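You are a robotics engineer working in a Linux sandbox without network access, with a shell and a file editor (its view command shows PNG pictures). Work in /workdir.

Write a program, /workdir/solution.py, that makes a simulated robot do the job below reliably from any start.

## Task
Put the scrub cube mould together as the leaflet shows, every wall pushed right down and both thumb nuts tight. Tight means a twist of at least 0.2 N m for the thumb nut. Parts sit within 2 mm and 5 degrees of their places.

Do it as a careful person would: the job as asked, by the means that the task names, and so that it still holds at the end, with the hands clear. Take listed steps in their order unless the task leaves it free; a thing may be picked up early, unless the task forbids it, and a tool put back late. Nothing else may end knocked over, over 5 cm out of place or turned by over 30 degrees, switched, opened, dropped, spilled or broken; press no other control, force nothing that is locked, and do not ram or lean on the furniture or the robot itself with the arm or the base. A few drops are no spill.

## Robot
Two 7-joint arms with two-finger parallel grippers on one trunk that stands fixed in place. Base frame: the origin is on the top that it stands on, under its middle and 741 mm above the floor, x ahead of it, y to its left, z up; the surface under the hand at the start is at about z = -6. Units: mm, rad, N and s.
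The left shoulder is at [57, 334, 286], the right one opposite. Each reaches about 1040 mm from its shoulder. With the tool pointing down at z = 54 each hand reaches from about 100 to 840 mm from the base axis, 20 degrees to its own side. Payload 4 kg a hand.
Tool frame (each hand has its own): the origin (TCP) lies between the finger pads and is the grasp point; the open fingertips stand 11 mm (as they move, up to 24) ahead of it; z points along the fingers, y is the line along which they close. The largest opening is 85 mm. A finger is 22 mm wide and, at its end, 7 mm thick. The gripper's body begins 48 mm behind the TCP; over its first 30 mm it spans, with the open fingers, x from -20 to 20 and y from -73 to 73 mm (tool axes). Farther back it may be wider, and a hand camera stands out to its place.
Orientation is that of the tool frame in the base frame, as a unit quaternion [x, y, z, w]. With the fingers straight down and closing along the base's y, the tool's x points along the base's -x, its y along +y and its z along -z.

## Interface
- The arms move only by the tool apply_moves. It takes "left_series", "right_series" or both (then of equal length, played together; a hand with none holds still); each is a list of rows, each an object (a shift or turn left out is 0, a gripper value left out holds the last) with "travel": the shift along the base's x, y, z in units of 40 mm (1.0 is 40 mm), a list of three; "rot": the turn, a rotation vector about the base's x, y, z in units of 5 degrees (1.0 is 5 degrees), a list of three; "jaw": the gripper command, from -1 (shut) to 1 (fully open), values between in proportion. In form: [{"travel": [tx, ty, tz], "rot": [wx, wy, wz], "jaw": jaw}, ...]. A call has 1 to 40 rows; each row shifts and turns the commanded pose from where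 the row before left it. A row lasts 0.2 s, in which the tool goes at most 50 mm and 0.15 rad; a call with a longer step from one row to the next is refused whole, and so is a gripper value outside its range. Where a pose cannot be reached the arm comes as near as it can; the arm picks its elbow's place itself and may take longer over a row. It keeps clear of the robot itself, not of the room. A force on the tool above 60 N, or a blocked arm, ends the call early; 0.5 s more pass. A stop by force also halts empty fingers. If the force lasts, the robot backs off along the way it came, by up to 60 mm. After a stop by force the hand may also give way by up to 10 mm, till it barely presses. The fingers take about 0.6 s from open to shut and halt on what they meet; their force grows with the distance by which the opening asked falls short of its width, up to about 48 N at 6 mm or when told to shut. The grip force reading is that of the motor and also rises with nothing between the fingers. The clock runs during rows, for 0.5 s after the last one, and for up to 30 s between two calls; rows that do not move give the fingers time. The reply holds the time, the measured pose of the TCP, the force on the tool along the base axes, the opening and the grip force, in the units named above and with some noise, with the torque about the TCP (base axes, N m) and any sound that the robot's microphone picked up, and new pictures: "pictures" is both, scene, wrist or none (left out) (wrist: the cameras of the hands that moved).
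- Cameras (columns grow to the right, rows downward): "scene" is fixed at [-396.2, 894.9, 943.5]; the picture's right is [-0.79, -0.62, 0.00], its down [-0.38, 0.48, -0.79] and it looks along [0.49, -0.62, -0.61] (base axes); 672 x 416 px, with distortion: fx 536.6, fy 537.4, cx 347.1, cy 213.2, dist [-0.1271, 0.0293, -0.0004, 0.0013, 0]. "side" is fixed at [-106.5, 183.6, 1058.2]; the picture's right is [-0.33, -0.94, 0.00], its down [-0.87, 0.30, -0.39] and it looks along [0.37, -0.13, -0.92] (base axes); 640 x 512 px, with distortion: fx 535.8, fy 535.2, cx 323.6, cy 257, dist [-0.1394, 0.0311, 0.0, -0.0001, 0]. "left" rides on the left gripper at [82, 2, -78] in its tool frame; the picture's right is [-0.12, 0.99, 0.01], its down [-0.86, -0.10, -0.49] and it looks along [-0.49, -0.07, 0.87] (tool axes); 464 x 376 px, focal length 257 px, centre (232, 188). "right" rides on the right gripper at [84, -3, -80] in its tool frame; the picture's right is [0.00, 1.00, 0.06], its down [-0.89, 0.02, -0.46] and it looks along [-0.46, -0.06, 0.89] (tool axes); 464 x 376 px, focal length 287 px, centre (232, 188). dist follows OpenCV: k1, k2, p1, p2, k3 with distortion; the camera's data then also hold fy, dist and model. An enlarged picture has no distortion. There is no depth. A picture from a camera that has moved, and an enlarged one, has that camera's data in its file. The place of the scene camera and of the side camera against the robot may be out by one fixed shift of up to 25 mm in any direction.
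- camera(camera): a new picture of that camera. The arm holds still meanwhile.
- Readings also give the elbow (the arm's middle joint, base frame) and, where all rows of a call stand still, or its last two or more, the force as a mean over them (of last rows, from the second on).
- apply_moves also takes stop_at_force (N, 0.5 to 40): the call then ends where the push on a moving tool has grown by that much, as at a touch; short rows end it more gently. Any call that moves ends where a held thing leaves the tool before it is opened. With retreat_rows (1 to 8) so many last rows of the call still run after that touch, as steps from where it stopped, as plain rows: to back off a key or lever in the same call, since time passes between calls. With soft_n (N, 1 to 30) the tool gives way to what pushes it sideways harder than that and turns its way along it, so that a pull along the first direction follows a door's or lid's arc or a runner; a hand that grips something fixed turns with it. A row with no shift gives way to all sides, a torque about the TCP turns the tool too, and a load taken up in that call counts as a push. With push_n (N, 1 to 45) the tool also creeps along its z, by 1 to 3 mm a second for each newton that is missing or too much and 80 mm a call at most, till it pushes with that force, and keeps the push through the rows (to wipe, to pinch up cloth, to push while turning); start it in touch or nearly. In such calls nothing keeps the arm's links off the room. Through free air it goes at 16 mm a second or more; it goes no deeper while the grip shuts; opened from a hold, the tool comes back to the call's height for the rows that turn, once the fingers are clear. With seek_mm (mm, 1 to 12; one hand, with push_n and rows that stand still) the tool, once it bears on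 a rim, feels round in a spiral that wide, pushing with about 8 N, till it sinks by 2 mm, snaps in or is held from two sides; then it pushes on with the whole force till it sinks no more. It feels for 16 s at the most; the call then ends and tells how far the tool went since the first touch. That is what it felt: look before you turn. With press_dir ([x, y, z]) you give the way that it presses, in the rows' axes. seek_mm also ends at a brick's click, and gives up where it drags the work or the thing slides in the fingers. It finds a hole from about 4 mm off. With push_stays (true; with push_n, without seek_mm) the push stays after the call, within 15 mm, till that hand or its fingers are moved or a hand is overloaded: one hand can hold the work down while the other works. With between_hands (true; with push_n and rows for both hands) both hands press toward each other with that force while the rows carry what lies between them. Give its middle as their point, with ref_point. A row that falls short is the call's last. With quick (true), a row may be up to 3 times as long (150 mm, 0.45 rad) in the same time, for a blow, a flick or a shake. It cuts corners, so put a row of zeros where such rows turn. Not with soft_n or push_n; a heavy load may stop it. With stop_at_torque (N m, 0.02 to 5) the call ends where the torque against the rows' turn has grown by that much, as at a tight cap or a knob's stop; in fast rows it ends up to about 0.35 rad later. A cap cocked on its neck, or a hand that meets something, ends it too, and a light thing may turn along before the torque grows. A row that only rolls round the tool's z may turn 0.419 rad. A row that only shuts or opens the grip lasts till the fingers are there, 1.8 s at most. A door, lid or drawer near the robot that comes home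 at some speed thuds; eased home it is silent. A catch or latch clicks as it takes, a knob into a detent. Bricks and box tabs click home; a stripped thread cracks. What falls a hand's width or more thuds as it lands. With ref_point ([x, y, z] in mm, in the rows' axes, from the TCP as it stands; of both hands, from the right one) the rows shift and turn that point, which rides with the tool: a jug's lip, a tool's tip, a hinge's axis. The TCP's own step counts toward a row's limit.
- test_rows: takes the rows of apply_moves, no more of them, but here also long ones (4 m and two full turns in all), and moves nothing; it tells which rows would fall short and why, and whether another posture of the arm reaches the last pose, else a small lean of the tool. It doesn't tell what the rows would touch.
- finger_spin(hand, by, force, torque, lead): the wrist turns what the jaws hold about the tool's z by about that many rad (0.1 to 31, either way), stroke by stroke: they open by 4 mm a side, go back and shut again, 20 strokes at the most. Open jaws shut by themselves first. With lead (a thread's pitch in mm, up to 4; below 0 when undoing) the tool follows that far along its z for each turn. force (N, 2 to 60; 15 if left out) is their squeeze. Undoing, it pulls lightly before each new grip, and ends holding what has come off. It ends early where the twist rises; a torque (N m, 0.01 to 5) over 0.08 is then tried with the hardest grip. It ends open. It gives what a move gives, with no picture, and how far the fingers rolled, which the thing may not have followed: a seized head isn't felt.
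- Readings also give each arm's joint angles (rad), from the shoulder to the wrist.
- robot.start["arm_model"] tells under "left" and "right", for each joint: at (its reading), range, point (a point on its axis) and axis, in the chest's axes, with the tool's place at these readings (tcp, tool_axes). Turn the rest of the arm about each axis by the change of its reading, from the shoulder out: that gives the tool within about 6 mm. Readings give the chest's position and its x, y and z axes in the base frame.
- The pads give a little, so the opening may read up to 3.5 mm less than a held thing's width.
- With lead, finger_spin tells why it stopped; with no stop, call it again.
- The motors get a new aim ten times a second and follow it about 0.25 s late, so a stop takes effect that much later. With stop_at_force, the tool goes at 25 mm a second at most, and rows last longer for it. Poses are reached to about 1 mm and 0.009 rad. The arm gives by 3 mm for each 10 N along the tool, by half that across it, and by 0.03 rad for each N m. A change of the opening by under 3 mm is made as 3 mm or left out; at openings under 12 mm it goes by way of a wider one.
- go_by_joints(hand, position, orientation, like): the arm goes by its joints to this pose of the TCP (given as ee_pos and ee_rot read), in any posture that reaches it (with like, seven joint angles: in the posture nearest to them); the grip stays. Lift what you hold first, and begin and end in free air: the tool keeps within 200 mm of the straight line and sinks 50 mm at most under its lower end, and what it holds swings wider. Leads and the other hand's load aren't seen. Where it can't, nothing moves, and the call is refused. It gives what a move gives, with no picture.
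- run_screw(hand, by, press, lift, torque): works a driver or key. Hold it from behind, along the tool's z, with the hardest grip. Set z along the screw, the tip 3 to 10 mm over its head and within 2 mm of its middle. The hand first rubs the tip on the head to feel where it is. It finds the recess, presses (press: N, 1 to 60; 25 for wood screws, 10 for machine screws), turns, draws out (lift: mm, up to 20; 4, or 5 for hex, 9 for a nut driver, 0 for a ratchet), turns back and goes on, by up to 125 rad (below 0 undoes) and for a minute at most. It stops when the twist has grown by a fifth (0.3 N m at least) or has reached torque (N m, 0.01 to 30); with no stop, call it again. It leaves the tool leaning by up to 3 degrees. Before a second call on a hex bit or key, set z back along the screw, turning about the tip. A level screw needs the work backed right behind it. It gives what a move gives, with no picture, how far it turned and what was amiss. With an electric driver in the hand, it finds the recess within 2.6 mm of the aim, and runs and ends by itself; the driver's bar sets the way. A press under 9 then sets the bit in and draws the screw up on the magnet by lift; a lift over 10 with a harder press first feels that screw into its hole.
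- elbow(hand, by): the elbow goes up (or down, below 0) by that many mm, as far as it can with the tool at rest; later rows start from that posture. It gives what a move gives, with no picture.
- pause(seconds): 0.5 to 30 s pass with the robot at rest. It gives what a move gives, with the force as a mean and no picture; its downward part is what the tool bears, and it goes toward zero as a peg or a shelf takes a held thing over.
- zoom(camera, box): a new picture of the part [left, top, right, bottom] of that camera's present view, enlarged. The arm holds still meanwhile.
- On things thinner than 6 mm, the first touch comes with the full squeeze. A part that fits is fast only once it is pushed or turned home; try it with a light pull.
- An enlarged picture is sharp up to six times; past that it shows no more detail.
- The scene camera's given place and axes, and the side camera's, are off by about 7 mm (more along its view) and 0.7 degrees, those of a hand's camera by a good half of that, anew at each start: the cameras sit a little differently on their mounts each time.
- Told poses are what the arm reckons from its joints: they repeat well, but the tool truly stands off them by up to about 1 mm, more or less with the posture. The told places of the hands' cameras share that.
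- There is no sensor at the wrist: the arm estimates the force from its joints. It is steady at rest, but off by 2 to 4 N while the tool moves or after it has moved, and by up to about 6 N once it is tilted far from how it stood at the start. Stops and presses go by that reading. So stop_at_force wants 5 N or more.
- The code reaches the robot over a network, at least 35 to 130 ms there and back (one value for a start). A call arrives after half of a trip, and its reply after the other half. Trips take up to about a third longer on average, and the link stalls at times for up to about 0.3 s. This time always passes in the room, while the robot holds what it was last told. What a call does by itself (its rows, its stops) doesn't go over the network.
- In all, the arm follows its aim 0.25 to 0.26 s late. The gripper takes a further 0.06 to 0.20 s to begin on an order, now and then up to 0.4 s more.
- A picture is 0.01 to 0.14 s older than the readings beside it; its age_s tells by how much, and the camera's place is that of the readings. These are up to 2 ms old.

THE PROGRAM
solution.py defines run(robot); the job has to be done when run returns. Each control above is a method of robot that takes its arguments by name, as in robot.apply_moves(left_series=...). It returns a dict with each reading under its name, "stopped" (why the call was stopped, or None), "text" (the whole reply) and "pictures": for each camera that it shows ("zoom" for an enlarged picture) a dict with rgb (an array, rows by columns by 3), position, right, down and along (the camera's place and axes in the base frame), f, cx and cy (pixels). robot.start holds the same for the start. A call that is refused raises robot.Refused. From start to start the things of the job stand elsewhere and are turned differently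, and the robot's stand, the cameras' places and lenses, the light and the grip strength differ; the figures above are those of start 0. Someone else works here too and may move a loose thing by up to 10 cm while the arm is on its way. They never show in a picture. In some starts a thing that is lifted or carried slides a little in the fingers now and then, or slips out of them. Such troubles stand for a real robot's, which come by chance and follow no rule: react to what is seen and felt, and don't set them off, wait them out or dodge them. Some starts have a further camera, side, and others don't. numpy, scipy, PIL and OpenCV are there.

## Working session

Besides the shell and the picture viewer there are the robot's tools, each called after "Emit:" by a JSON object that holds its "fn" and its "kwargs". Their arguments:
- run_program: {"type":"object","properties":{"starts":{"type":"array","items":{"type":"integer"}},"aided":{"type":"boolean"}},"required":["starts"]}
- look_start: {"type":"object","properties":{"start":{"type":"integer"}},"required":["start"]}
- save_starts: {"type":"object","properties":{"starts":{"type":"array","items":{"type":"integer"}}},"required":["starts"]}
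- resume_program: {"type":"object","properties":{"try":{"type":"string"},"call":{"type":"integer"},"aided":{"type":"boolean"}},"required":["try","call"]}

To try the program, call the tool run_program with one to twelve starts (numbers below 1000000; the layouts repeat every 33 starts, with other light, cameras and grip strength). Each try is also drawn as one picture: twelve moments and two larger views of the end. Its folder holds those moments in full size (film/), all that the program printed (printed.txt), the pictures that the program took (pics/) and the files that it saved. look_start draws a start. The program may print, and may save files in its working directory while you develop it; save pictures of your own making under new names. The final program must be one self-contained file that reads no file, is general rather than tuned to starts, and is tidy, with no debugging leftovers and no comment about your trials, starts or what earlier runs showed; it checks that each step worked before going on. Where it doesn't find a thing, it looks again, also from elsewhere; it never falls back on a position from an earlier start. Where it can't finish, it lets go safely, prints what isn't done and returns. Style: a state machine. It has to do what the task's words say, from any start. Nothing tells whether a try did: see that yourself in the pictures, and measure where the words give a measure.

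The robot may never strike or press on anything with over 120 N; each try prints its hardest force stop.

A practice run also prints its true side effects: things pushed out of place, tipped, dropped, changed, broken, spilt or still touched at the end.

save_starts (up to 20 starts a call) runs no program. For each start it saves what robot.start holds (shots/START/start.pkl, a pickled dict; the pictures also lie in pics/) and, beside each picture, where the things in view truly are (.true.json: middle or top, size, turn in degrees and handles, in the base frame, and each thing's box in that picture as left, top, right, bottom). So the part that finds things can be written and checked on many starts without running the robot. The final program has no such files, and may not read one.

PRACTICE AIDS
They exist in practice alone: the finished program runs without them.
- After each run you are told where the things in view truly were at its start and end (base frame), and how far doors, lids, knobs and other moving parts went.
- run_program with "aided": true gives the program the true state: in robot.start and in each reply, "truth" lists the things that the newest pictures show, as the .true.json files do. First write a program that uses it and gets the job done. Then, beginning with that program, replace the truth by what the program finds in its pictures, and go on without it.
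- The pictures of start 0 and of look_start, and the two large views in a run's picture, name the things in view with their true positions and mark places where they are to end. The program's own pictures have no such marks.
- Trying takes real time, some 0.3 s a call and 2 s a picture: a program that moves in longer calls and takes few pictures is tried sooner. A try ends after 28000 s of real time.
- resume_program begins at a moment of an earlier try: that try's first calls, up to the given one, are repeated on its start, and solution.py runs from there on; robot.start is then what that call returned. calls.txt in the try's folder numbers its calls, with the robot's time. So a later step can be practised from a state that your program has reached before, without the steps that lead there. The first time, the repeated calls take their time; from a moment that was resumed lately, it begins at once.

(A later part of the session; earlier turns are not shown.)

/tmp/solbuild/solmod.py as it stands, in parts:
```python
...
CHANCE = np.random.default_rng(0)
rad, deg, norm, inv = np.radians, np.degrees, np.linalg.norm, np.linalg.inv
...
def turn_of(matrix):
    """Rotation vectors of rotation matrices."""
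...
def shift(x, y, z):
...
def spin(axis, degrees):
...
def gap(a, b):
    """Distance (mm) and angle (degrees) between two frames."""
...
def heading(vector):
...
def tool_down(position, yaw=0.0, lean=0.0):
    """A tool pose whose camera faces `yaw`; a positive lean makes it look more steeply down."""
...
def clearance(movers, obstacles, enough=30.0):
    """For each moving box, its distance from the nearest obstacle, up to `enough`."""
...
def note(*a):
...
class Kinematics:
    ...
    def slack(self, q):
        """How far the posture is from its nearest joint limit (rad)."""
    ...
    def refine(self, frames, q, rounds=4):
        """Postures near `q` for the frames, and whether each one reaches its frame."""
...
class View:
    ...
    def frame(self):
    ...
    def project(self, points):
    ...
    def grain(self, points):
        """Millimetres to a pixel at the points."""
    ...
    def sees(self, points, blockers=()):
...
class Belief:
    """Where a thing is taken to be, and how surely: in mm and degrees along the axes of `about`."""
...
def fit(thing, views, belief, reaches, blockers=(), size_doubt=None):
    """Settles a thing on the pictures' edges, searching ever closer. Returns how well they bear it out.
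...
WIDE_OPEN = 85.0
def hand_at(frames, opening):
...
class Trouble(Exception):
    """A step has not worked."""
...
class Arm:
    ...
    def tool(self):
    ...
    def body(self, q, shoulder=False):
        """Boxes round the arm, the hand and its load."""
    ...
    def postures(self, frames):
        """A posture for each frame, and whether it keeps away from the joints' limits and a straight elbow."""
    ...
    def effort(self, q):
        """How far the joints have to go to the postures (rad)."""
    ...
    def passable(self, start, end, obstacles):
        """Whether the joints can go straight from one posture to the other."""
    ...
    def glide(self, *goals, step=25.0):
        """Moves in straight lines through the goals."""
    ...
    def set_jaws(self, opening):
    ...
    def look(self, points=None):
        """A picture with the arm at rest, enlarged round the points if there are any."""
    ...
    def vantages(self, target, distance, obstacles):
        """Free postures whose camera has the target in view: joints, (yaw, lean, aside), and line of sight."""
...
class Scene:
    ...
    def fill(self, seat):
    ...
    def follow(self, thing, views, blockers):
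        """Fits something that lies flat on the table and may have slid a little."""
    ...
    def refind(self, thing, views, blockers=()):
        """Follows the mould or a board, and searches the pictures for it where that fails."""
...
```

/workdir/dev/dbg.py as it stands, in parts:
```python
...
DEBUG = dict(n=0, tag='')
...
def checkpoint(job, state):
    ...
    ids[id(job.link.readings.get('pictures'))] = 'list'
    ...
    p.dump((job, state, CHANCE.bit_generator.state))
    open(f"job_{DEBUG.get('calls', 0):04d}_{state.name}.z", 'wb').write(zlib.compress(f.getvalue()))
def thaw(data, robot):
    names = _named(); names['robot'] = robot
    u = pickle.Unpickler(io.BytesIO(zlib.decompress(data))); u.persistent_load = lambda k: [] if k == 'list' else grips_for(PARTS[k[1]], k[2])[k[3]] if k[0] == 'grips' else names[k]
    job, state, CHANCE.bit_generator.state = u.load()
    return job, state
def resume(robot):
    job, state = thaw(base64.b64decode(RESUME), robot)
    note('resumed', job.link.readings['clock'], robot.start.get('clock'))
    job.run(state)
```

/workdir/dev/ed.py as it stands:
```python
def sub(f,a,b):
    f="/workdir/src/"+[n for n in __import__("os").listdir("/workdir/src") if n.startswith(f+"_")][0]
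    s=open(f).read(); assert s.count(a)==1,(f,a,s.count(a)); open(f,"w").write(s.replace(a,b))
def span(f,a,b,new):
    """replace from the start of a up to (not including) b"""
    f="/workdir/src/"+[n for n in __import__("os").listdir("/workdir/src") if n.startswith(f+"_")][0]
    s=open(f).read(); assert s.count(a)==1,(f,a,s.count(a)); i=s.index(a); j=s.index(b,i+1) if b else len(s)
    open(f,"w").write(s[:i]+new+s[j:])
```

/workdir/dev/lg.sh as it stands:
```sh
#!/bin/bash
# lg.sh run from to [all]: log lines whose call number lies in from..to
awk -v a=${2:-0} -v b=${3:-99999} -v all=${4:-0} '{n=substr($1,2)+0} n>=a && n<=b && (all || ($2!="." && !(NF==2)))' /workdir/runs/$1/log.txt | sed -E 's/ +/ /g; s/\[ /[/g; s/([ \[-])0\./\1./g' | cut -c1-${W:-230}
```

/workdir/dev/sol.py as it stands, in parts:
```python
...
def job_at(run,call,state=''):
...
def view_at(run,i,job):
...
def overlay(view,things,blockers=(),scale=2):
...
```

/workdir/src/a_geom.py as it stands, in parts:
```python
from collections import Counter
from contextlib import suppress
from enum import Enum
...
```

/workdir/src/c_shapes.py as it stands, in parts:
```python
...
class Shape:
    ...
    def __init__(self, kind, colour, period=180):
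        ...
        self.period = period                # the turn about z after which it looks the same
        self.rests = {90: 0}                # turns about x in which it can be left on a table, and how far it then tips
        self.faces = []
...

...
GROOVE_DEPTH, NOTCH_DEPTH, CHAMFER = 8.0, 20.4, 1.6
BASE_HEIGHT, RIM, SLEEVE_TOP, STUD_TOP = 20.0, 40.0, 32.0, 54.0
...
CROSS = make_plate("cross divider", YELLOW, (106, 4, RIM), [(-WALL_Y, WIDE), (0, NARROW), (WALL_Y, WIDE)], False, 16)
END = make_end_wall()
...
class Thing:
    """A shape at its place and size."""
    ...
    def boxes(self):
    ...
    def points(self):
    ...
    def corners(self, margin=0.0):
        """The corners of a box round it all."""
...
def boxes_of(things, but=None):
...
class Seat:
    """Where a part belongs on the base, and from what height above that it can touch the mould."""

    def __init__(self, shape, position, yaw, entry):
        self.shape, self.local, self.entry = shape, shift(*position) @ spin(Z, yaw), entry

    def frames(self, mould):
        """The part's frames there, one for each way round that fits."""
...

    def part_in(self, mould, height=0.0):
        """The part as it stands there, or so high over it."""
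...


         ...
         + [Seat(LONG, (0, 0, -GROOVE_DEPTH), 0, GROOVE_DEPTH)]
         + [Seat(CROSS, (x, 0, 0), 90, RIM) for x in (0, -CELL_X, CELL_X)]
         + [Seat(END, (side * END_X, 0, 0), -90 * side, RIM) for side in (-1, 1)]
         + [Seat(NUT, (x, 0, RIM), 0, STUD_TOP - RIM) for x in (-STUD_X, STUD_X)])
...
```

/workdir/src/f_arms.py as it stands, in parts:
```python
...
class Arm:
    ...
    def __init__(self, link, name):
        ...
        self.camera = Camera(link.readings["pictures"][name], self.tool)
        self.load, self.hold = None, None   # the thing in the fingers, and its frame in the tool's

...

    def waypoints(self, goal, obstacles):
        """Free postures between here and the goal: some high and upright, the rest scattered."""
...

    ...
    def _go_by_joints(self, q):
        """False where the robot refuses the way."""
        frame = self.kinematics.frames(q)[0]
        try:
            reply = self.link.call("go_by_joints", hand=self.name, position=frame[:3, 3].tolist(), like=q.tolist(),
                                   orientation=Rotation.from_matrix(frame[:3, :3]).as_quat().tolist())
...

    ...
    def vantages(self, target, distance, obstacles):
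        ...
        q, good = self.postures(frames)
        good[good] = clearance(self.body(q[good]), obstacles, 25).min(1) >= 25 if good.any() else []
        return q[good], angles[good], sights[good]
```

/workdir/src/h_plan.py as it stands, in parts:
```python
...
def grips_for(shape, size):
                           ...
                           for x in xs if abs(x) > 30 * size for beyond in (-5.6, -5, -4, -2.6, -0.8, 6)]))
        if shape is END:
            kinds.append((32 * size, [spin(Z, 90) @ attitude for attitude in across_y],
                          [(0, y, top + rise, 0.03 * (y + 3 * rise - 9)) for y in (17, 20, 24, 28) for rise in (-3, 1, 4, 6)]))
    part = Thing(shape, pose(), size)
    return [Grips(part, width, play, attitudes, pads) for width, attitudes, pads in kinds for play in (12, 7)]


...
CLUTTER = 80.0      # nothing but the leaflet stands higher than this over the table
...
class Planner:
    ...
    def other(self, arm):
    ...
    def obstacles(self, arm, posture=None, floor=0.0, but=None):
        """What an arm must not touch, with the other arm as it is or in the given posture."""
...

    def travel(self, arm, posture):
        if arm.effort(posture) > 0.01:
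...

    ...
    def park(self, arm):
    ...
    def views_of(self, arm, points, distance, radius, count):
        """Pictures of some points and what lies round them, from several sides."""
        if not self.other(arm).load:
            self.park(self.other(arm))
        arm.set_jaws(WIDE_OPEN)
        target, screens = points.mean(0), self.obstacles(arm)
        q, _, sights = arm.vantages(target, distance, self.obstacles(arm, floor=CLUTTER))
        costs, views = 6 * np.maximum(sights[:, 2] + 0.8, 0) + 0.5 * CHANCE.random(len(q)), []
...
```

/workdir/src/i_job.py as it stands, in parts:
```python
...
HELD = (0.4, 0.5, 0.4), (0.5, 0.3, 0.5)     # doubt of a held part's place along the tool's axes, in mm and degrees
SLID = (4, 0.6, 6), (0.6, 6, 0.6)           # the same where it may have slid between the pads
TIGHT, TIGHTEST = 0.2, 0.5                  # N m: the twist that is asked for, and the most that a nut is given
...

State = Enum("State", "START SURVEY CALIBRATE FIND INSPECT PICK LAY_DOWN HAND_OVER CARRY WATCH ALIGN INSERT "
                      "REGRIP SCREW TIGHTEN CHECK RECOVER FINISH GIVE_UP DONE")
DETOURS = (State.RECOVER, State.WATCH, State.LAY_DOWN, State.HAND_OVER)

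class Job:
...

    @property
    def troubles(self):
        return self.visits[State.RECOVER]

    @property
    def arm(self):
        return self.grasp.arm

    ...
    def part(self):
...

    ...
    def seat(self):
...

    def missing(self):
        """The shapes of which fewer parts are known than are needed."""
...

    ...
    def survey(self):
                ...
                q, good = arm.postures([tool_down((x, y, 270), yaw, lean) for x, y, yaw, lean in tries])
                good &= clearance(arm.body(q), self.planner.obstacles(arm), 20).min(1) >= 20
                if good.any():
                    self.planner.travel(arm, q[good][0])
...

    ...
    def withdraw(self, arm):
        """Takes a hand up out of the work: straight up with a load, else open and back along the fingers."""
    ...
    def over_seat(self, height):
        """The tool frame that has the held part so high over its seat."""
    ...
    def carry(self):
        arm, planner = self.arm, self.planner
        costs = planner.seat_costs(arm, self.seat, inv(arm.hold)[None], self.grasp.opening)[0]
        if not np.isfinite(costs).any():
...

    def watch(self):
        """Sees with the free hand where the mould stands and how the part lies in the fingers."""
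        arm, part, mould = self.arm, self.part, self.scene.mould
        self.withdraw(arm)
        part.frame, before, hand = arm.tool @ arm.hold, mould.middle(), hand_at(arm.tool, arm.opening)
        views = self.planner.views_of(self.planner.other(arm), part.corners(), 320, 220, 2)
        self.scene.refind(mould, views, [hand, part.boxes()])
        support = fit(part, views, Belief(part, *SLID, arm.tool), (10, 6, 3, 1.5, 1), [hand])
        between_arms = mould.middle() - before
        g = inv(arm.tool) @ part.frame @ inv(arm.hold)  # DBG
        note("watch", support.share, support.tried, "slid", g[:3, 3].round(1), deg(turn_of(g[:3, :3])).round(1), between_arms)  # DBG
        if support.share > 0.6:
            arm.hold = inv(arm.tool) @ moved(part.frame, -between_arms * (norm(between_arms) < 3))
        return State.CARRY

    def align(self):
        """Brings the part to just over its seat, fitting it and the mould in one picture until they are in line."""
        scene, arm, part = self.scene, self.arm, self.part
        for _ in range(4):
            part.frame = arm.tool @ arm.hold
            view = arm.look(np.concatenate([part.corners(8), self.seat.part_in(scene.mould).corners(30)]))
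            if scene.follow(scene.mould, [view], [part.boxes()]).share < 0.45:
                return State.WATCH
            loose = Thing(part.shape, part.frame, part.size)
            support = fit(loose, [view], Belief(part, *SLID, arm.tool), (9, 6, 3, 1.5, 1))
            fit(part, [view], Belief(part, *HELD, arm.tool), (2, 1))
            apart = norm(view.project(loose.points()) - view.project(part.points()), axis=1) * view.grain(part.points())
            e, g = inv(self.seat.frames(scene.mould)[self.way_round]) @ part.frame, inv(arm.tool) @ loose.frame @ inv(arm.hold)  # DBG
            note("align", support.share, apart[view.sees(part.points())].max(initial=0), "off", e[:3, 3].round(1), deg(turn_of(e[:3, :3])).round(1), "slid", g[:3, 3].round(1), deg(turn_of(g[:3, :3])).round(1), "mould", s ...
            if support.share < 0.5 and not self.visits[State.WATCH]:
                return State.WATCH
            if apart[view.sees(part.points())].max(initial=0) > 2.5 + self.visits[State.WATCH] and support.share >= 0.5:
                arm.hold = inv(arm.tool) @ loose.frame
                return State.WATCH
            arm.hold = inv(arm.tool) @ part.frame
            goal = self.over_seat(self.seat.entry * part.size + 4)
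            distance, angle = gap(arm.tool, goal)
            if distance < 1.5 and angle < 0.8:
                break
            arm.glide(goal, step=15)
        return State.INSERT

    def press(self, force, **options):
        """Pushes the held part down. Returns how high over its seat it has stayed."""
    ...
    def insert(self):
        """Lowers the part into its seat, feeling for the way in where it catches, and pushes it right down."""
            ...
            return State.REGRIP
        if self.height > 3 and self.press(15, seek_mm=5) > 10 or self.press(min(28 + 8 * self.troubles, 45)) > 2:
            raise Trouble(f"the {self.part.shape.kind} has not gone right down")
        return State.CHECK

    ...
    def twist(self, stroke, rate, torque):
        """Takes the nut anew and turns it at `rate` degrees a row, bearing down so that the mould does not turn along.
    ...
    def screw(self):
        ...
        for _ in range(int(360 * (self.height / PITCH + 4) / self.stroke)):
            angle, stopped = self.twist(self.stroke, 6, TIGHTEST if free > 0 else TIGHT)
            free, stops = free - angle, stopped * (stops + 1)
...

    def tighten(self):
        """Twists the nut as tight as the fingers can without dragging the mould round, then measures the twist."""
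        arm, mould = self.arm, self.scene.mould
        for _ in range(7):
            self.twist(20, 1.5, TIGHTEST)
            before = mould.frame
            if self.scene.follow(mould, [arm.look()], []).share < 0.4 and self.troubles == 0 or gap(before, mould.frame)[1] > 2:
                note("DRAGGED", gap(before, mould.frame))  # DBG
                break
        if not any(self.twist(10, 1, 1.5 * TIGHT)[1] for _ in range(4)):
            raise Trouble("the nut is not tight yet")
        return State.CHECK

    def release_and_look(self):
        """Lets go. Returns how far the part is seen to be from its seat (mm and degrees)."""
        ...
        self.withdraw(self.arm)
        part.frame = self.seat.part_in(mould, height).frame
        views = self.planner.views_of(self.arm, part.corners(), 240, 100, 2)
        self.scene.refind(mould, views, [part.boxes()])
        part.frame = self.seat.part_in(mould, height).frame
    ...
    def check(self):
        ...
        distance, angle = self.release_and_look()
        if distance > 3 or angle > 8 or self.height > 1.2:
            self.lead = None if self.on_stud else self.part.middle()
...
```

```bash
cd /workdir/dev && cat > t23.py <<'E'
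from sol import *
ims=[]
for run,call,n in (('018_start2',201,52),('018_start5',153,39)):
    job=job_at(run,call+8,'CHECK'); sc=job.scene; part=job.part
    views=[view_at(run,i,job) for i in (n-2,n-1)]
    part.frame=job.seat.part_in(sc.mould).frame; sc.refind(sc.mould,views,[part.boxes()])
    for lean in (-5,5,0):
        part.frame=job.seat.part_in(sc.mould).frame@spin(X,lean)
        s=fit(part,views,Belief(part,3,3),(5,3,2,1),[sc.mould.boxes()]); e=inv(job.seat.frames(sc.mould)[0])@part.frame
        print(lean,round(s.share,2),s.tried,e[:3,3],deg(turn_of(e[:3,:3])))
    ims+=[overlay(v,[part],[sc.mould.boxes()],1) for v in views]
job=job_at('018_start1',313,'PICK')
ims2=[overlay(view_at('018_start1',i,job),job.scene.loose,[boxes_of(job.scene.boards)],1) for i in (67,68,69,72)]
cv2.imwrite('/tmp/m.png',np.vstack([np.hstack(ims),np.hstack(ims2)]))
E
python t23.py; cd ..; W=150 dev/lg.sh 018_start5 340 889 | grep -v "last look\|pushed\|align\|take in$" | cut -c1-130 | tr '\n' ';' | sed 's/ twist//g' | cut -c1-5000
```

```text
-5 0.89 302 [-0.42 -0.71 -0.69] [-7.89  0.12  0.02]
5 0.41 215 [ 1.08 -0.54 -3.66] [2.07 0.07 0.06]
0 0.37 243 [-0.98  6.18 -4.19] [ 6.91  3.37 -0.05]
-5 0.86 279 [ 0.04 -0.66 -0.84] [-7.96  0.15  0.02]
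5 0.41 236 [ 0.47  5.83 -4.71] [ 5.39 -0.39  0.07]
0 0.36 233 [-0.61  0.37 -0.12] [-4.47  0.68  0.75]
[358|75] touch [-.06 .28 .32];[368|77] check end wall .96 [.4 .6 -.6] .21 mould [221.5 -120.9 16.3] 106.2;[368|77] grasp thumb nut left 41.19 [238.75 149.04 12.29] grip [. -. 26.88] [-. . -1.] 38.26;[385|80] touch [.01 -.34 4.3 ];[394|82] check thumb nut .92 [.1 .3 5.7] 1.01 mould [220.5 -120.4 16.4] 106.4;[401|83] stroke 120 4.95;[449|83] .2 False 120 [.7 -.1 -.5];[453|83] .2 True 50 [-. -.2 .1];[457|83] .2 True 67 [.2 -.3 -.3];[503|90] .3 False 10 [.1 .2 -.4];[507|90] .3 False 10 [-. .9 1.3];[511|90] .3 False 10 [.5 .2 -.1];[515|90] .3 False 10 [.8 -.1 .3];[515|90] TROUBLE the nut is not tight yet;[525|92] check thumb nut .89 [-.2 .2 1.2] 1.13 mould [221.1 -121.6 16.2] 106.52;[535|93] stroke 120 1.14;[539|93] .2 True 6 [.1 .1 .6];[543|93] .2 True 3 [-.1 .1 .5];[589|100] .3 False 10 [-.3 .3 .4];[593|100] .3 False 10 [.7 -.4 .6];[597|100] .3 False 10 [-.2 .1 -.7];[601|100] .3 False 10 [-.1 -.3 .5];[601|100] TROUBLE the nut is not tight yet;[611|102] check thumb nut .88 [-.1 .2 .4] 1.05 mould [222.2 -122.1 16.4] 106.02;[618|103] stroke 120 .65;[622|103] .2 False 120 [-.1 -.8 -.1];[626|103] .2 True 114 [.3 -.6 -.3];[630|103] .2 True 120 [.5 -.6 -.5];[634|103] .5 True 6 [-.2 -.2 .3];[646|105] .5 True 2 [.2 .1 .1];[652|106] .5 True 2 [.2 .1 .1];[658|107] .5 True 1 [.3 .1 .1];[664|108] .5 True 0 [.3 -. -. ];[670|109] .5 True 1 [.4 -.1 -. ];[676|110] .3 True 0 [-.1 -. .2];[685|112] check thumb nut .87 [-. .4 -.4] 1.4 mould [222.4 -122.5 16.5] 106.06;[685|112] grasp thumb nut right 53.59 [134.96 214.75 9.96] grip [. 18.53 6.79] [-. -.98 .17] 38.26;[697|113] laid [-.01 -.58 -2.18] [349.89 59.41 7.87] up .01;[699|113] inspect [349.89 59.41 7.87];[711|116] take in thumb [349. 61.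 9.] up -.01 .86/159;;[711|116] grasp thumb nut left 45.36 [349.4 60.62 8.8 ] grip [. 14.42 22.16] [-. -.77 -.64] 38.26;[728|119] touch [-.55 -.38 11.59];[738|121] check thumb nut .93 [-.1 .1 5.7] 1.11 mould [221.6 -122.5 16.3] 105.86;[748|122] stroke 120 5.96;[808|122] .2 True 59 [-.2 .6 .7];[812|122] .2 False 120 [.1 .3 -.2];[816|122] .2 False 120 [.2 .8 -.5];[820|122] .2 False 120 [.2 1. -. ];[824|122] .2 False 120 [.3 1. -.3];[828|122] .2 True 66 [-.1 .7 -.2];[832|122] .2 True 1 [-.4 .3 -.1];[842|123] .5 True 1 [-.6 -. .4];[848|124] .5 True 1 [-.5 -.2 .5];[854|125] .5 True 4 [-.2 -.4 -.3];[860|126] .5 True 1 [.1 -.7 -.4];[866|127] .5 True 1 [-.6 -.9 .4];[872|128] .5 True 1 [-.8 -.8 -. ];[878|129] .3 True 0 [-.5 -.7 .4];[887|131] check thumb nut .94 [.1 .2 -.1] 1.22 mould [219.7 -121. 16.2] 106.51;
```

View /tmp/m.png

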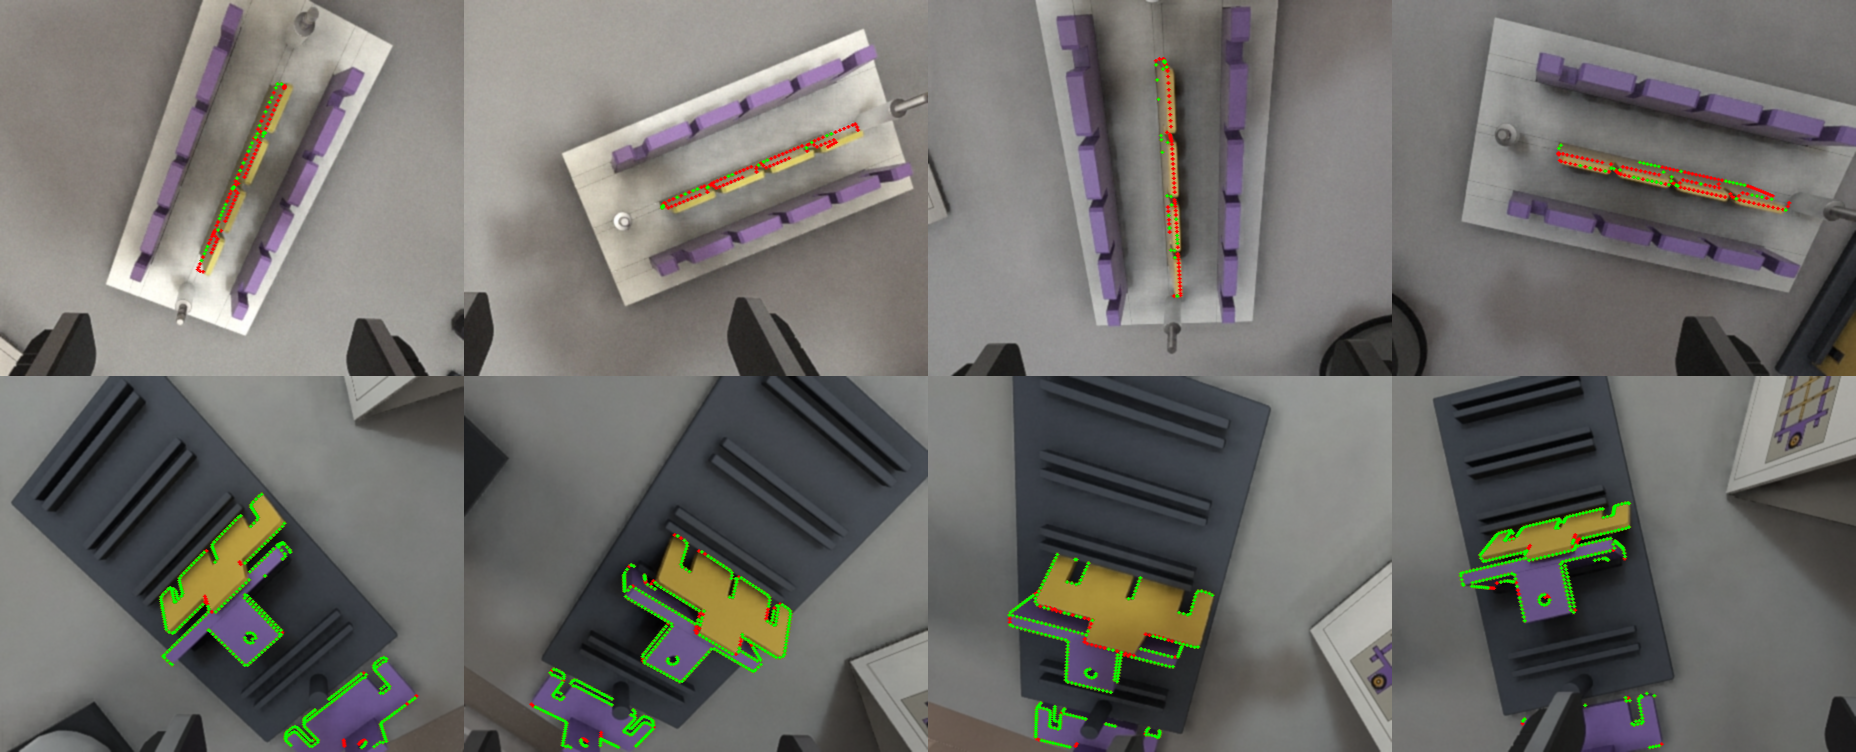

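```bash
cd /workdir/dev && cat > t24.py <<'E'
from sol import *
job=job_at('018_start3',202,'WATCH'); P=job.planner
job2=job_at('018_start3',203,'RECOVER'); P=job2.planner; arm=P.other(job2.arm); print(job2.arm.tool[:3,3],arm.joints)
tg=(job2.arm.tool@job2.arm.hold)[:3,3]+25*Z
for d in (320,400,480):
    q,an,s=arm.vantages(tg,d,P.obstacles(arm,floor=CLUTTER)); ob=P.obstacles(arm,floor=CLUTTER)
    print(d,len(q),sum(arm.passable(arm.joints,x,ob) for x in q))
job=job_at('018_start5',999,'RECOVER')
for f in sorted(glob.glob('/workdir/runs/018_start5/job_*RECOVER.z')): print(f[-20:])
E
python t24.py; cd ..; grep -B7 -A6 "no free way" runs/018_start5/log.txt | sed -E 's/ +/ /g' | cut -c1-200; ls runs/018_start2/job_0[12]*CHECK.z
```

```text
[ 205.7 -226.7  164.1] [-0.88  0.17  0.01  1.9   0.    1.07  1.06]
320 0 0
400 6 0
480 10 0
5/job_0162_RECOVER.z
5/job_0195_RECOVER.z
5/job_0515_RECOVER.z
5/job_0601_RECOVER.z
[186|43] . go_by r 392.1 {} [309.9, -234.7, 318.7] F [0.1, -4.0, -0.6] Tz -0.01 w 85.2 0.03
[189|44] . go_by r 396.3 {} [215.1, -406.4, 200.5] F [-0.3, -2.0, -1.8] Tz -0.22 w 85.2 0.01
[190|44] . go_by r 401.6 {} [214.8, -241.0, 458.7] F [1.0, -6.0, -1.0] Tz 0.42 w 85.2 0.02
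[191|44] . go_by r 404.0 {} [83.4, -202.1, 477.3] F [1.6, -4.1, 1.2] Tz 0.25 w 85.2 0.03
[192|44] . go_by r 406.8 {} [84.3, -149.3, 309.7] F [0.1, -5.6, 2.7] Tz 0.35 w 85.2 0.08
[195|45] watch 0.88 211 slid [ 0.5 -0.9 -0.6] [ 0.1 -0.1 0.1] [-0.15 0.01 0.14]
[195|45] CARRY
[195|45] TROUBLE the right arm finds no free way
[195|45] RECOVER
[196|45] CARRY
[196|45] . go_by r 416.1 {} [-47.8, -174.9, 369.1] F [0.4, -4.1, 1.1] Tz 0.18 w 85.2 0.01
[197|45] . go_by r 418.5 {} [252.2, -317.3, 403.5] F [0.7, -3.4, 3.1] Tz 0.28 w 85.2 0.04
[198|45] . go_by r 422.1 {} [219.9, -374.1, 230.1] F [-3.3, -2.3, -0.1] Tz -0.02 w 85.2 0.01
[199|45] . go_by r 426.4 {} [280.1, -600.0, 239.8] F [-1.0, -2.4, 0.5] Tz -0.16 w 85.2 0.01
runs/018_start2/job_0137_CHECK.z
runs/018_start2/job_0163_CHECK.z
runs/018_start2/job_0201_CHECK.z
runs/018_start2/job_0240_CHECK.z
runs/018_start2/job_0293_CHECK.z
```

```bash
cd /workdir/dev && cat > /tmp/e.py <<'E'
import sys; sys.path.insert(0,'/workdir/dev')
from ed import *
sub('a','from collections import Counter\n','from collections import Counter, deque\n')
sub('c','self.rests = {90: 0}                #','self.rests = {90: 0, 45: 45}        #')
sub('c','''    """Where a part belongs on the base, and from what height above that it can touch the mould."""

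    def __init__(self, shape, position, yaw, entry):
        self.shape, self.local, self.entry = shape, shift(*position) @ spin(Z, yaw), entry
''','''    """Where a part belongs on the base, and the highest and lowest level above that at which it can catch."""

    def __init__(self, shape, position, yaw, *catches):
        self.shape, self.local = shape, shift(*position) @ spin(Z, yaw)
        self.entry, self.last_catch = max(catches), min(catches)
''')
sub('c','90, RIM) for x','90, RIM, RIM - NOTCH_DEPTH) for x')
sub('c','-90 * side, RIM)','-90 * side, RIM, RIM - NOTCH_DEPTH)')
# arms
sub('f','''        self.load, self.hold = None, None   #''','''        self.trail = deque(maxlen=8)        # the postures that it has last set out from
        self.load, self.hold = None, None   #''')
span('f','    def waypoints(','    def travel(','''    def airy(self, q, obstacles):
        """Which postures have the arm well clear of everything, with the hand over the work surface."""
        x, _, z = self.kinematics.frames(q)[:, :3, 3].T
        return (clearance(self.body(q), obstacles, 22).min(1) >= 22) & (x > 140) & (z < 400)

    def waypoints(self, goal, obstacles):
        """Free postures between here and the goal: some high and upright, some passed before, the rest scattered."""
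        line = np.linspace(self.joints, goal, 5)
        frames = self.kinematics.frames(line)
        tops = np.clip(np.linspace(frames[0, :3, 3], frames[-1, :3, 3], 5), (220, -700, 230), (290, 700, 230))
        upright = [tool_down(top, heading(frame[:3, 1]) - 90) for top, frame in zip(tops, frames)]
        scattered = self.joints + CHANCE.random((500, 1)) * (goal - self.joints)
        scattered += CHANCE.normal(0, 0.4, (500, 7)) * CHANCE.random((500, 1))
        q = np.vstack([self.kinematics.refine(upright, line, rounds=15)[0], *self.trail, scattered])
        return q[self.airy(q, obstacles) & (self.kinematics.slack(q) > 0.05)][:70]

''')
sub('f','''        frame = self.kinematics.frames(q)[0]
        try:''','''        frame = self.kinematics.frames(q)[0]
        self.trail.append(self.joints)
        try:''')
sub('f','''        good[good] = clearance(self.body(q[good]), obstacles, 25).min(1) >= 25 if good.any() else []
''','''        good &= self.airy(q, obstacles)
''')
sub('i','''                good &= clearance(arm.body(q), self.planner.obstacles(arm), 20).min(1) >= 20
''','''                good &= arm.airy(q, self.planner.obstacles(arm))
''')
# grips
sub('h','''        if shape is END:
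            kinds.append((32 * size, [spin(Z, 90) @ attitude for attitude in across_y],
                          [(0, y, top + rise, 0.03 * (y + 3 * rise - 9)) for y in (17, 20, 24, 28) for rise in (-3, 1, 4, 6)]))
''','''        on_tab = {END: [(0, y, top + rise, 0.03 * (y + 3 * rise - 9)) for y in (17, 20, 24, 28) for rise in (-3, 1, 4, 6)],
                  CROSS: [(0, y, top + rise, 0.1 * (rise + abs(y))) for y in (-6, 0, 6) for rise in (12.5, 16, 19)]}
        if shape in on_tab:
            kinds.append((32 * size, spin(Z, 90) @ across_y, on_tab[shape]))
''')
sub('h','''        if not self.other(arm).load:
            self.park(self.other(arm))
        arm.set_jaws(WIDE_OPEN)
''','''        if not self.other(arm).load:
            self.park(self.other(arm))
        if not arm.load:
            arm.set_jaws(WIDE_OPEN)
''')
sub('i','CARRY WATCH ALIGN INSERT "\n                      "REGRIP','CARRY WATCH REFIND ALIGN "\n                      "INSERT REGRIP')
sub('i','State.WATCH, State.LAY_DOWN','State.WATCH, State.REFIND, State.LAY_DOWN')
sub('i','self.seat, inv(arm.hold)[None], self','self.seat, self.grasp.grip[None], self')
span('i','    def watch(self):','    def press(self','''    def watch(self):
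        """Shows the part to the free hand, which sees how it lies in the fingers."""
        arm, part, viewer = self.arm, self.part, self.planner.other(self.arm)
        self.withdraw(arm)
        q, good = arm.postures([tool_down((320, 90 * arm.side, 190), yaw) for yaw in (-20, 0, 20, 160, 180, 200)])
        good &= arm.airy(q, self.planner.obstacles(arm))
        self.planner.travel(arm, q[(arm.effort(q) + 99 * ~good).argmin()])
        part.frame = arm.tool @ arm.hold
        views = self.planner.views_of(viewer, part.corners(), 300, 80, 2)
        support = fit(part, views, Belief(part, *SLID, arm.tool), (10, 6, 3, 1.5, 1), [hand_at(arm.tool, arm.opening)])
        g = inv(arm.tool) @ part.frame @ self.grasp.grip  # DBG
        note("watch", support.share, support.tried, "slid", g[:3, 3].round(1), deg(turn_of(g[:3, :3])).round(1))  # DBG
        if support.share > 0.6:
            arm.hold = inv(arm.tool) @ part.frame
        return State.CARRY

    def refind(self):
        """Looks for the mould, which is not where it was."""
        self.withdraw(self.arm)
        self.scene.refind(self.scene.mould, self.planner.views_of(self.arm, self.scene.mould.corners(), 330, 220, 3))
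        return State.CARRY

    def align(self):
        """Brings the part to just over its seat, fitting it and the mould in one picture until they are in line."""
        scene, arm, part, watched = self.scene, self.arm, self.part, self.visits[State.WATCH]
        for _ in range(4):
            part.frame = arm.tool @ arm.hold
            view = arm.look(np.concatenate([part.corners(8), self.seat.part_in(scene.mould).corners(30)]))
            if scene.follow(scene.mould, [view], [part.boxes()]).share < 0.45:
                return State.REFIND
            loose = Thing(part.shape, part.frame, part.size)
            share = fit(loose, [view], Belief(part, *SLID, arm.tool), (9, 6, 3, 1.5, 1)).share
            held = fit(part, [view], Belief(part, *HELD, arm.tool), (2, 1)).share
            apart = norm(view.project(loose.points()) - view.project(part.points()), axis=1) * view.grain(part.points())
            slide = apart[view.sees(part.points())].max(initial=0) * (share > held - 0.03)
            e, g = inv(self.seat.frames(scene.mould)[self.way_round]) @ part.frame, inv(arm.tool) @ loose.frame @ inv(arm.hold)  # DBG
            note("align", held, share, slide, "off", e[:3, 3].round(1), deg(turn_of(e[:3, :3])).round(1), "slid", g[:3, 3].round(1), deg(turn_of(g[:3, :3])).round(1), "mould", scene.mould.frame[:3, 3].round(1))  # DBG
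            if slide > 2.5 + 2 * watched or held < 0.55 - 0.15 * watched:
                arm.hold = inv(arm.tool) @ (loose if share > held + 0.1 else part).frame
                return State.WATCH
            arm.hold = inv(arm.tool) @ part.frame
            goal = self.over_seat(self.seat.entry * part.size + 5)
            distance, angle = gap(arm.tool, goal)
            if distance < 1.5 and angle < 0.8:
                break
            arm.glide(goal, step=15)
        return State.INSERT

''')
sub('i','''        if self.height > 3 and self.press(15, seek_mm=5) > 10 or self.press(min(28 + 8 * self.troubles, 45)) > 2:
            raise Trouble(f"the {self.part.shape.kind} has not gone right down")
''','''        caught = 0.7 * self.seat.last_catch
        if self.height > caught and self.press(15, seek_mm=5) > caught:
            raise Trouble(f"the {self.part.shape.kind} has not gone in")
        self.press(min(28 + 8 * self.troubles, 45))
''')
sub('i','''        part.frame = self.seat.part_in(mould, height).frame
        share = fit(part, views, Belief(part, 3, 3), (5, 3, 2, 1), [mould.boxes()]).share
''','''        leaning = [Thing(part.shape, self.seat.part_in(mould, height).frame @ spin(X, lean), part.size) for lean in (0, -7, 7)]
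        shares = [fit(guess, views, Belief(guess, 3, 3), (5, 3, 2, 1), [mould.boxes()]).share for guess in leaning]
        share, part.frame = max(shares), leaning[np.argmax(shares)].frame
''')
sub('i','if distance > 3 or angle > 8 or','if distance > 4 or angle > 10 or')
# nut
sub('i','TIGHTEST if free > 0 else TIGHT)','TIGHTEST if free > 0 else self.proof)')
span('i','    def tighten(self):','    def release_and_look(','''    def tighten(self):
        """Twists the nut as tight as the fingers can without dragging the mould round, then measures the twist."""
        arm, mould, stops = self.arm, self.scene.mould, 0
        for _ in range(7):
            stops += self.twist(20, 1.5, TIGHTEST)[1]
            before = mould.frame
            if stops == 3 or self.scene.follow(mould, [arm.look()], []).share < 0.4 or gap(before, mould.frame)[1] > 2:
                note("stops", stops, gap(before, mould.frame))  # DBG
                break
        if stops < 3 and sum(self.twist(12, 1, self.proof)[1] for _ in range(4)) < 3:
            raise Trouble("the nut is not tight yet")
        return State.CHECK

''')
sub('i','''    def missing(self):''','''    @property
    def proof(self):
        """The twist that shows a nut to be tight. The allowance for noise shrinks where the fingers cannot reach it."""
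        return TIGHT + 0.1 * 0.8 ** max(self.visits[State.SCREW] - 2, 0)

    def missing(self):''')
E
python /tmp/e.py; cd ..; cat dev/build.py | head -30; python dev/build.py --resume=018_start2/job_0201 && python -c "import solution"
```

```text
"""build.py [--clean] files...  -> solution.py ; lines ending in '# DEV' always dropped, '# DBG' dropped with --clean"""
import sys,re,glob
args=sys.argv[1:]
clean='--clean' in args
files=[a for a in args if not a.startswith('--')] or sorted(glob.glob('/workdir/src/[a-y]_*.py'))
if not clean and 'dev/dbg.py' not in files: files.insert(1,'/workdir/dev/dbg.py')
out=[]
for f in files:
    t=''.join(l for l in open(f) if not l.rstrip().endswith('# DEV') and not (clean and l.rstrip().endswith('# DBG')))
    out.append(t.strip('\n'))
for a in args:
    if a.startswith('--resume='):
        import base64; out=[t.replace('RESUME = None','RESUME = '+repr(base64.b64encode(open(glob.glob('/workdir/runs/'+a[9:]+'*')[0],'rb').read()))) for t in out]
open('/workdir/solution.py','w').write('\n\n\n'.join(out)+'\n')
compile(open('/workdir/solution.py').read(),'solution.py','exec')
```

```bash
cd /workdir && python - <<'E'
s=open('dev/dbg.py').read()
s=s.replace("RESUME = None\n","RESUME = None\nSTOP = -1\nclass Enough(Exception): pass\n")
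s=s.replace("    open(f\"job_{DEBUG.get('calls', 0):04d}_{state.name}.z\", 'wb').write(zlib.compress(f.getvalue()))\n","    open(f\"job_{DEBUG.get('calls', 0):04d}_{state.name}.z\", 'wb').write(zlib.compress(f.getvalue()))\n    if len(job.seats) <= STOP: raise Enough\n")
s=s.replace("    return job, state\n","    for a in job.arms: a.__dict__.setdefault('trail', deque(maxlen=8))\n    return job, state\n")
s=s.replace("    job.run(state)","    state = globals().get('tweak', lambda j, s: s)(job, state)\n    with suppress(Enough):\n        job.run(state)")
open('dev/dbg.py','w').write(s)
s=open('dev/build.py').read()
s=s.replace("for a in args:\n    if a.startswith('--resume=')","for a in args:\n    if a.startswith('--stop='): out=[t.replace('STOP = -1','STOP = '+a[7:]) for t in out]\n    if a.startswith('--resume=')")
open('dev/build.py','w').write(s)
E
python dev/build.py --resume=018_start2/job_0201 --stop=6 && python -c "import solution"; sed -n 199,203p runs/018_start2/calls.txt; grep -m1 -B2 "^\[201" runs/018_start2/log.txt | cut -c1-120
```

```text
199 398.8 s camera
200 400.8 s apply_moves
201 402.9 s apply_moves
202 404.7 s apply_moves
203 405.9 s apply_moves
[200|50] touch [ 0.5   0.25 -1.06]
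[200|50]    . apply l 402.9 {'push_n': 28, 'press_dir': [0, 0, -1]} [224.4, 124.8, 58.9] F [-2.2, 3.8, 27.8] Tz 0.15 w 3
[201|50] pushed [ 0.6   0.05 -1.46] {}
```

Emit:
{"fn": "resume_program", "kwargs": {"try": "018_start2", "call": 201}}

```text
start 2: the program ran to its end; ended at 459 s after 35 calls; force stops 0; side effects: none; picture: runs/019_start2/film.png
truly, at the start (base frame, mm): mould base middle [225.0, 126.0, 30.0], turned 24.0 degrees; side wall middle [289.0, 495.0, 25.0], turned 104.0 degrees; long divider middle [248.0, 485.0, 25.0], turned 104.0 degrees; side wall middle [329.0, 505.0, 25.0], turned 104.0 degrees; cross divider middle [214.0, -94.0, 29.0], turned -174.0 degrees; cross divider middle [220.0, -116.0, 29.0], turned -173.0 degrees; cross divider middle [222.0, -177.0, 29.0], turned -174.0 degrees; end wall middle [165.0, -258.0, 8.0], turned 168.0 degrees; end wall middle [259.0, -322.0, 4.0], turned -6.0 degrees; thumb nut middle [132.0, 450.0, 3.0], turned -8.0 degrees; thumb nut middle [167.0, 344.0, 3.0], turned 43.0 degrees; mould leaflet middle [542.0, 26.0, 128.0], turned -92.0 degrees; washcloth middle [262.0, 678.0, 14.0], its own corners [[160.0, 683.0, -2.0], [252.0, 621.0, -2.0], [426.0, 716.0, -2.0], [214.0, 777.0, 1.0]], 38% lying open; wall board middle [262.0, 488.0, 4.0], turned -76.0 degrees; divider board middle [224.0, -196.0, 14.0], turned -84.0 degrees
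truly, at the end (base frame, mm): mould base middle [225.0, 126.0, 30.0], turned 24.0 degrees; side wall middle [211.0, 157.0, 29.0], turned 24.0 degrees; long divider middle [225.0, 125.0, 29.0], turned 24.0 degrees; side wall middle [238.0, 94.0, 29.0], turned 24.0 degrees; cross divider middle [214.0, -94.0, 29.0], turned -174.0 degrees; cross divider middle [220.0, -116.0, 29.0], turned -173.0 degrees; cross divider middle [225.0, 126.0, 40.0], turned -67.0 degrees; end wall middle [165.0, -258.0, 8.0], turned 168.0 degrees; end wall middle [259.0, -322.0, 4.0], turned -6.0 degrees; thumb nut middle [132.0, 450.0, 3.0], turned -8.0 degrees; thumb nut middle [167.0, 344.0, 3.0], turned 43.0 degrees; divider board middle [224.0, -196.0, 14.0], turned -84.0 degrees; mould leaflet middle [542.0, 26.0, 128.0], turned -92.0 degrees; wall board middle [262.0, 488.0, 4.0], turned -76.0 degrees
```

```bash
cd /workdir && W=230 dev/lg.sh 019_start2 0 40 1 | grep -v "go_by" | cut -c1-200 | sed -n '4,7p;17,40p'
```

```text
[1|0] . apply l 406.2 {} [223.8, 124.7, 110.3] F [-.3, .4, -.7] Tz -.07 w 16.0 
[2|0] . apply l 407.6 {} [223.6, 124.5, 110.3] F [-.3, .4, -.6] Tz -.05 w 84.8 
[9|2] check long divider .93 [. .1 -.7] .51 mould [224.4 125.3 14.5] 23.59
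[9|2] FIND
[18|3] CARRY
[19|3] ALIGN
[21|4] align .75 .83 2.18 off [-.2 .1 87.3] [.4 .4 .2] slid [-.3 .1 2.9] [-.5 .5 -.6] mould [224.6 125.3 14.4]
[21|4] . apply l 439.1 {} [223.8, 125.4, 119.2] F [-.2, .8, .9] Tz -.01 w 3.6 
[24|5] align .78 .81 1.52 off [.5 .5 41.8] [-.1 -.1 .6] slid [-.6 .2 2.1] [. .5 -.3] mould [224.6 125.4 14.3]
[24|5] INSERT
[24|5] . apply l 445.6 {'stop_at_force': 10} [224.8, 125.5, 80.0] F [.0, .6, 1.5] Tz .01 w 3.6 stopped in row 22 (left hand): the force on the tool changed by as much as was asked; the commanded pose 
[25|5] touch [.34 . 2.38]
[25|5] . apply l 447.7 {'push_n': 28, 'press_dir': [0, 0, -1]} [224.9, 125.3, 80.0] F [-2.7, 4.2, 29.4] Tz .03 w 3.6 
[26|5] pushed [.44 -.2 2.38] {}
[26|5] CHECK
[26|5] . apply l 449.6 {} [224.9, 125.3, 79.9] F [.0, .8, 1.3] Tz -.02 w 16.0 
[27|5] . apply l 450.7 {} [224.9, 124.8, 131.1] F [-.7, .1, -1.1] Tz -.07 w 16.0 
[28|5] . apply l 452.1 {} [224.8, 124.7, 130.8] F [-.1, .7, -.5] Tz -.16 w 85.3 
[35|7] check cross divider .83 [.2 -.6 -.9] .6 mould [224.6 125.3 14.1] 23.58
[35|7] FIND
```

```bash
cd /workdir && for r in runs/01[78]_*; do echo -n "$r: "; grep -h " touch \[" $r/log.txt | sed -E 's/.*touch \[(.*)\]/\1/' | awk '{printf "%.1f ", $3}'; echo; done; cat > dev/x_lean.py <<'E'
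def tweak(job, state):
    job.scene.fill(job.seats.pop(0)); job.visits.clear(); job.lead = None
    job.arm.look(job.part.corners(30))
    return State.FIND
E
python dev/build.py --resume=018_start2/job_0210 --stop=6 src/[a-y]_*.py dev/x_lean.py
```

```text
runs/017_start0: -0.2 -0.2 -0.9 -0.3 1.3 -0.7 -0.3 
runs/017_start12: 0.0 -0.6 -0.6 17.8 -0.8 -0.8 -0.3 0.3 10.2 4.9 
runs/017_start2: 0.1 0.2 
runs/017_start9: -0.1 -0.2 5.8 18.9 0.3 0.0 -0.3 0.0 5.7 
runs/018_start1: 7.9 -0.1 -0.9 -0.2 1.7 
runs/018_start2: -0.1 -0.7 -1.1 -0.9 3.5 17.4 0.3 -0.1 0.3 0.1 10.1 11.5 
runs/018_start3: -0.5 -0.1 -0.3 0.6 
runs/018_start5: -0.2 -0.2 -0.4 -0.8 -0.4 -0.2 0.9 0.1 0.3 4.3 11.6 
```

Emit:
{"fn": "resume_program", "kwargs": {"try": "018_start2", "call": 210}}

```text
start 2: the program ran to its end; ended at 504 s after 43 calls; force stops 0; side effects: none; picture: runs/020_start2/film.png
truly, at the start (base frame, mm): mould base middle [225.0, 126.0, 30.0], turned 24.0 degrees; side wall middle [289.0, 495.0, 25.0], turned 104.0 degrees; long divider middle [248.0, 485.0, 25.0], turned 104.0 degrees; side wall middle [329.0, 505.0, 25.0], turned 104.0 degrees; cross divider middle [214.0, -94.0, 29.0], turned -174.0 degrees; cross divider middle [220.0, -116.0, 29.0], turned -173.0 degrees; cross divider middle [222.0, -177.0, 29.0], turned -174.0 degrees; end wall middle [165.0, -258.0, 8.0], turned 168.0 degrees; end wall middle [259.0, -322.0, 4.0], turned -6.0 degrees; thumb nut middle [132.0, 450.0, 3.0], turned -8.0 degrees; thumb nut middle [167.0, 344.0, 3.0], turned 43.0 degrees; mould leaflet middle [542.0, 26.0, 128.0], turned -92.0 degrees; washcloth middle [262.0, 678.0, 14.0], its own corners [[160.0, 683.0, -2.0], [252.0, 621.0, -2.0], [426.0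, 716.0, -2.0], [214.0, 777.0, 1.0]], 38% lying open; wall board middle [262.0, 488.0, 4.0], turned -76.0 degrees; divider board middle [224.0, -196.0, 14.0], turned -84.0 degrees
truly, at the end (base frame, mm): mould base middle [225.0, 126.0, 30.0], turned 24.0 degrees; side wall middle [211.0, 157.0, 29.0], turned 24.0 degrees; long divider middle [225.0, 125.0, 29.0], turned 24.0 degrees; side wall middle [238.0, 94.0, 29.0], turned 24.0 degrees; cross divider middle [214.0, -94.0, 29.0], turned -174.0 degrees; cross divider middle [220.0, -116.0, 29.0], turned -173.0 degrees; cross divider middle [225.0, 126.0, 40.0], turned -66.0 degrees; end wall middle [165.0, -258.0, 8.0], turned 168.0 degrees; end wall middle [259.0, -322.0, 4.0], turned -6.0 degrees; thumb nut middle [132.0, 450.0, 3.0], turned -8.0 degrees; thumb nut middle [167.0, 344.0, 3.0], turned 43.0 degrees; divider board middle [224.0, -196.0, 14.0], turned -84.0 degrees; mould leaflet middle [542.0, 26.0, 128.0], turned -92.0 degrees; wall board middle [262.0, 488.0, 4.0], turned -76.0 degrees
```

```bash
cd /workdir && W=260 dev/lg.sh 020_start2 0 44 1 | grep -A12 "align" | grep -v go_by | cut -c1-190 | tail -16; for r in 017_start12 017_start9 018_start1 018_start2; do grep -hE -A4 " touch \[.* (17\.|18\.|5\.8|7\.9)" runs/$r/log.txt | grep "touch\|pushed\|seek" | sed -E 's/ +/ /g' | cut -c1-200; done | head -24
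```

```text
[22|5] CARRY
[26|5] ALIGN
[28|6] align .82 .78 .0 off [.3 -.4 87.6] [-. -.1 .1] slid [-.2 -.3 -1.6] [-. .4 -.4] mould [224.4 125.4 14.6]
[28|6] . apply l 468.6 {} [223.5, 126.4, 124.9] F [-1.2, .0, 1.6] Tz -.05 w 3.6 
[31|7] align .74 .75 .51 off [.8 .2 41.8] [-.1 -. . ] slid [.4 -.2 -.8] [. .2 . ] mould [224.6 125.4 14.3]
[31|7] INSERT
[31|7] . apply l 473.6 {'stop_at_force': 10} [224.7, 124.8, 100.3] F [.3, .6, 3.3] Tz -.04 w 3.6 stopped in row 16 (left hand): the force on the tool changed by as much as was asked; the com
[32|7] touch [.53 -1.08 16.94]
[32|7] . apply l 490.6 {'push_n': 15, 'press_dir': [0, 0, -1], 'seek_mm': 5} [223.2, 126.8, 81.8] F [.0, -.1, 1.6] Tz -.1 w 3.6 the left tool went since the first touch: [-1.5, 1.5, -18.5] s
[33|7] pushed [-.97 .92 -1.56] {'seek_mm': 5}
[33|7] . apply l 492.7 {'push_n': 28, 'press_dir': [0, 0, -1]} [223.5, 126.6, 81.6] F [-2.2, 2.6, 27.9] Tz -.1 w 3.6 
[34|7] pushed [-.67 .72 -1.76] {}
[34|7] CHECK
[34|7] . apply l 494.1 {} [223.3, 126.7, 81.5] F [-.8, -.7, .9] Tz -.05 w 16.0 
[35|7] . apply l 495.3 {} [221.7, 126.9, 132.3] F [-.3, .8, -.6] Tz .06 w 16.0 
[36|7] . apply l 496.6 {} [221.9, 126.7, 132.2] F [-.7, .6, -.3] Tz .06 w 85.3 
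[175|42] touch [-1.03 -0.07 17.8 ]
[175|42] . apply l 365.3 {'push_n': 15, 'press_dir': [0, 0, -1], 'seek_mm': 5} [210.1, -32.4, 78.5] F [-1.6, -10.9, 3.9] Tz 0.02 w 3.6 the left tool went since the first touch: [0.9, 3.6, 0.0]
[176|42] pushed [ 0.67 2.73 -0.6 ] {'seek_mm': 5}
[177|42] pushed [ 0.87 3.03 -0.9 ] {}
[196|49] touch [-0.19 -0.74 5.84]
[196|49] . apply r 419.9 {'push_n': 15, 'press_dir': [0, 0, -1], 'seek_mm': 5} [218.5, -16.2, 60.5] F [-3.1, -1.7, 7.8] Tz 0.12 w 4.0 the right tool went since the first touch: [-0.2, 0.4, -5.5]
[197|49] pushed [-0.09 -0.84 -0.36] {'seek_mm': 5}
[198|49] pushed [ 0.91 -0.54 -0.36] {}
[247|58] touch [ 0.41 0.38 18.93]
[247|58] . apply r 529.5 {'push_n': 15, 'press_dir': [0, 0, -1], 'seek_mm': 5} [215.9, -16.8, 77.6] F [-1.4, -0.3, 1.2] Tz 0.06 w 4.0 the right tool went since the first touch: [-2.4, -3.9, -19.9] sto
[248|58] pushed [-1.89 -3.22 -0.97] {'seek_mm': 5}
[249|58] pushed [-1.59 -2.22 -3.47] {}
[117|33] touch [ 0.73 -0.11 7.91]
[117|33] . apply l 275.5 {'push_n': 15, 'press_dir': [0, 0, -1], 'seek_mm': 5} [256.7, 88.0, 57.0] F [0.3, 1.2, 2.4] Tz 0.04 w 8.0 the left tool went since the first touch: [-0.6, 0.7, -7.0] stopped i
[118|33] pushed [-0.47 0.49 -0.09] {'seek_mm': 5}
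[119|33] pushed [-0.47 0.29 -0.19] {}
[291|67] touch [ 0.21 -0.37 17.35]
[291|67] . apply l 579.9 {'push_n': 15, 'press_dir': [0, 0, -1], 'seek_mm': 5} [220.8, 129.3, 81.1] F [0.9, -1.3, 2.4] Tz 0.0 w 3.6 the left tool went since the first touch: [-1.7, 0.9, -18.5] stopped
[292|67] pushed [-1.19 0.53 -1.45] {'seek_mm': 5}
[293|67] pushed [-0.99 0.43 -1.55] {}
```

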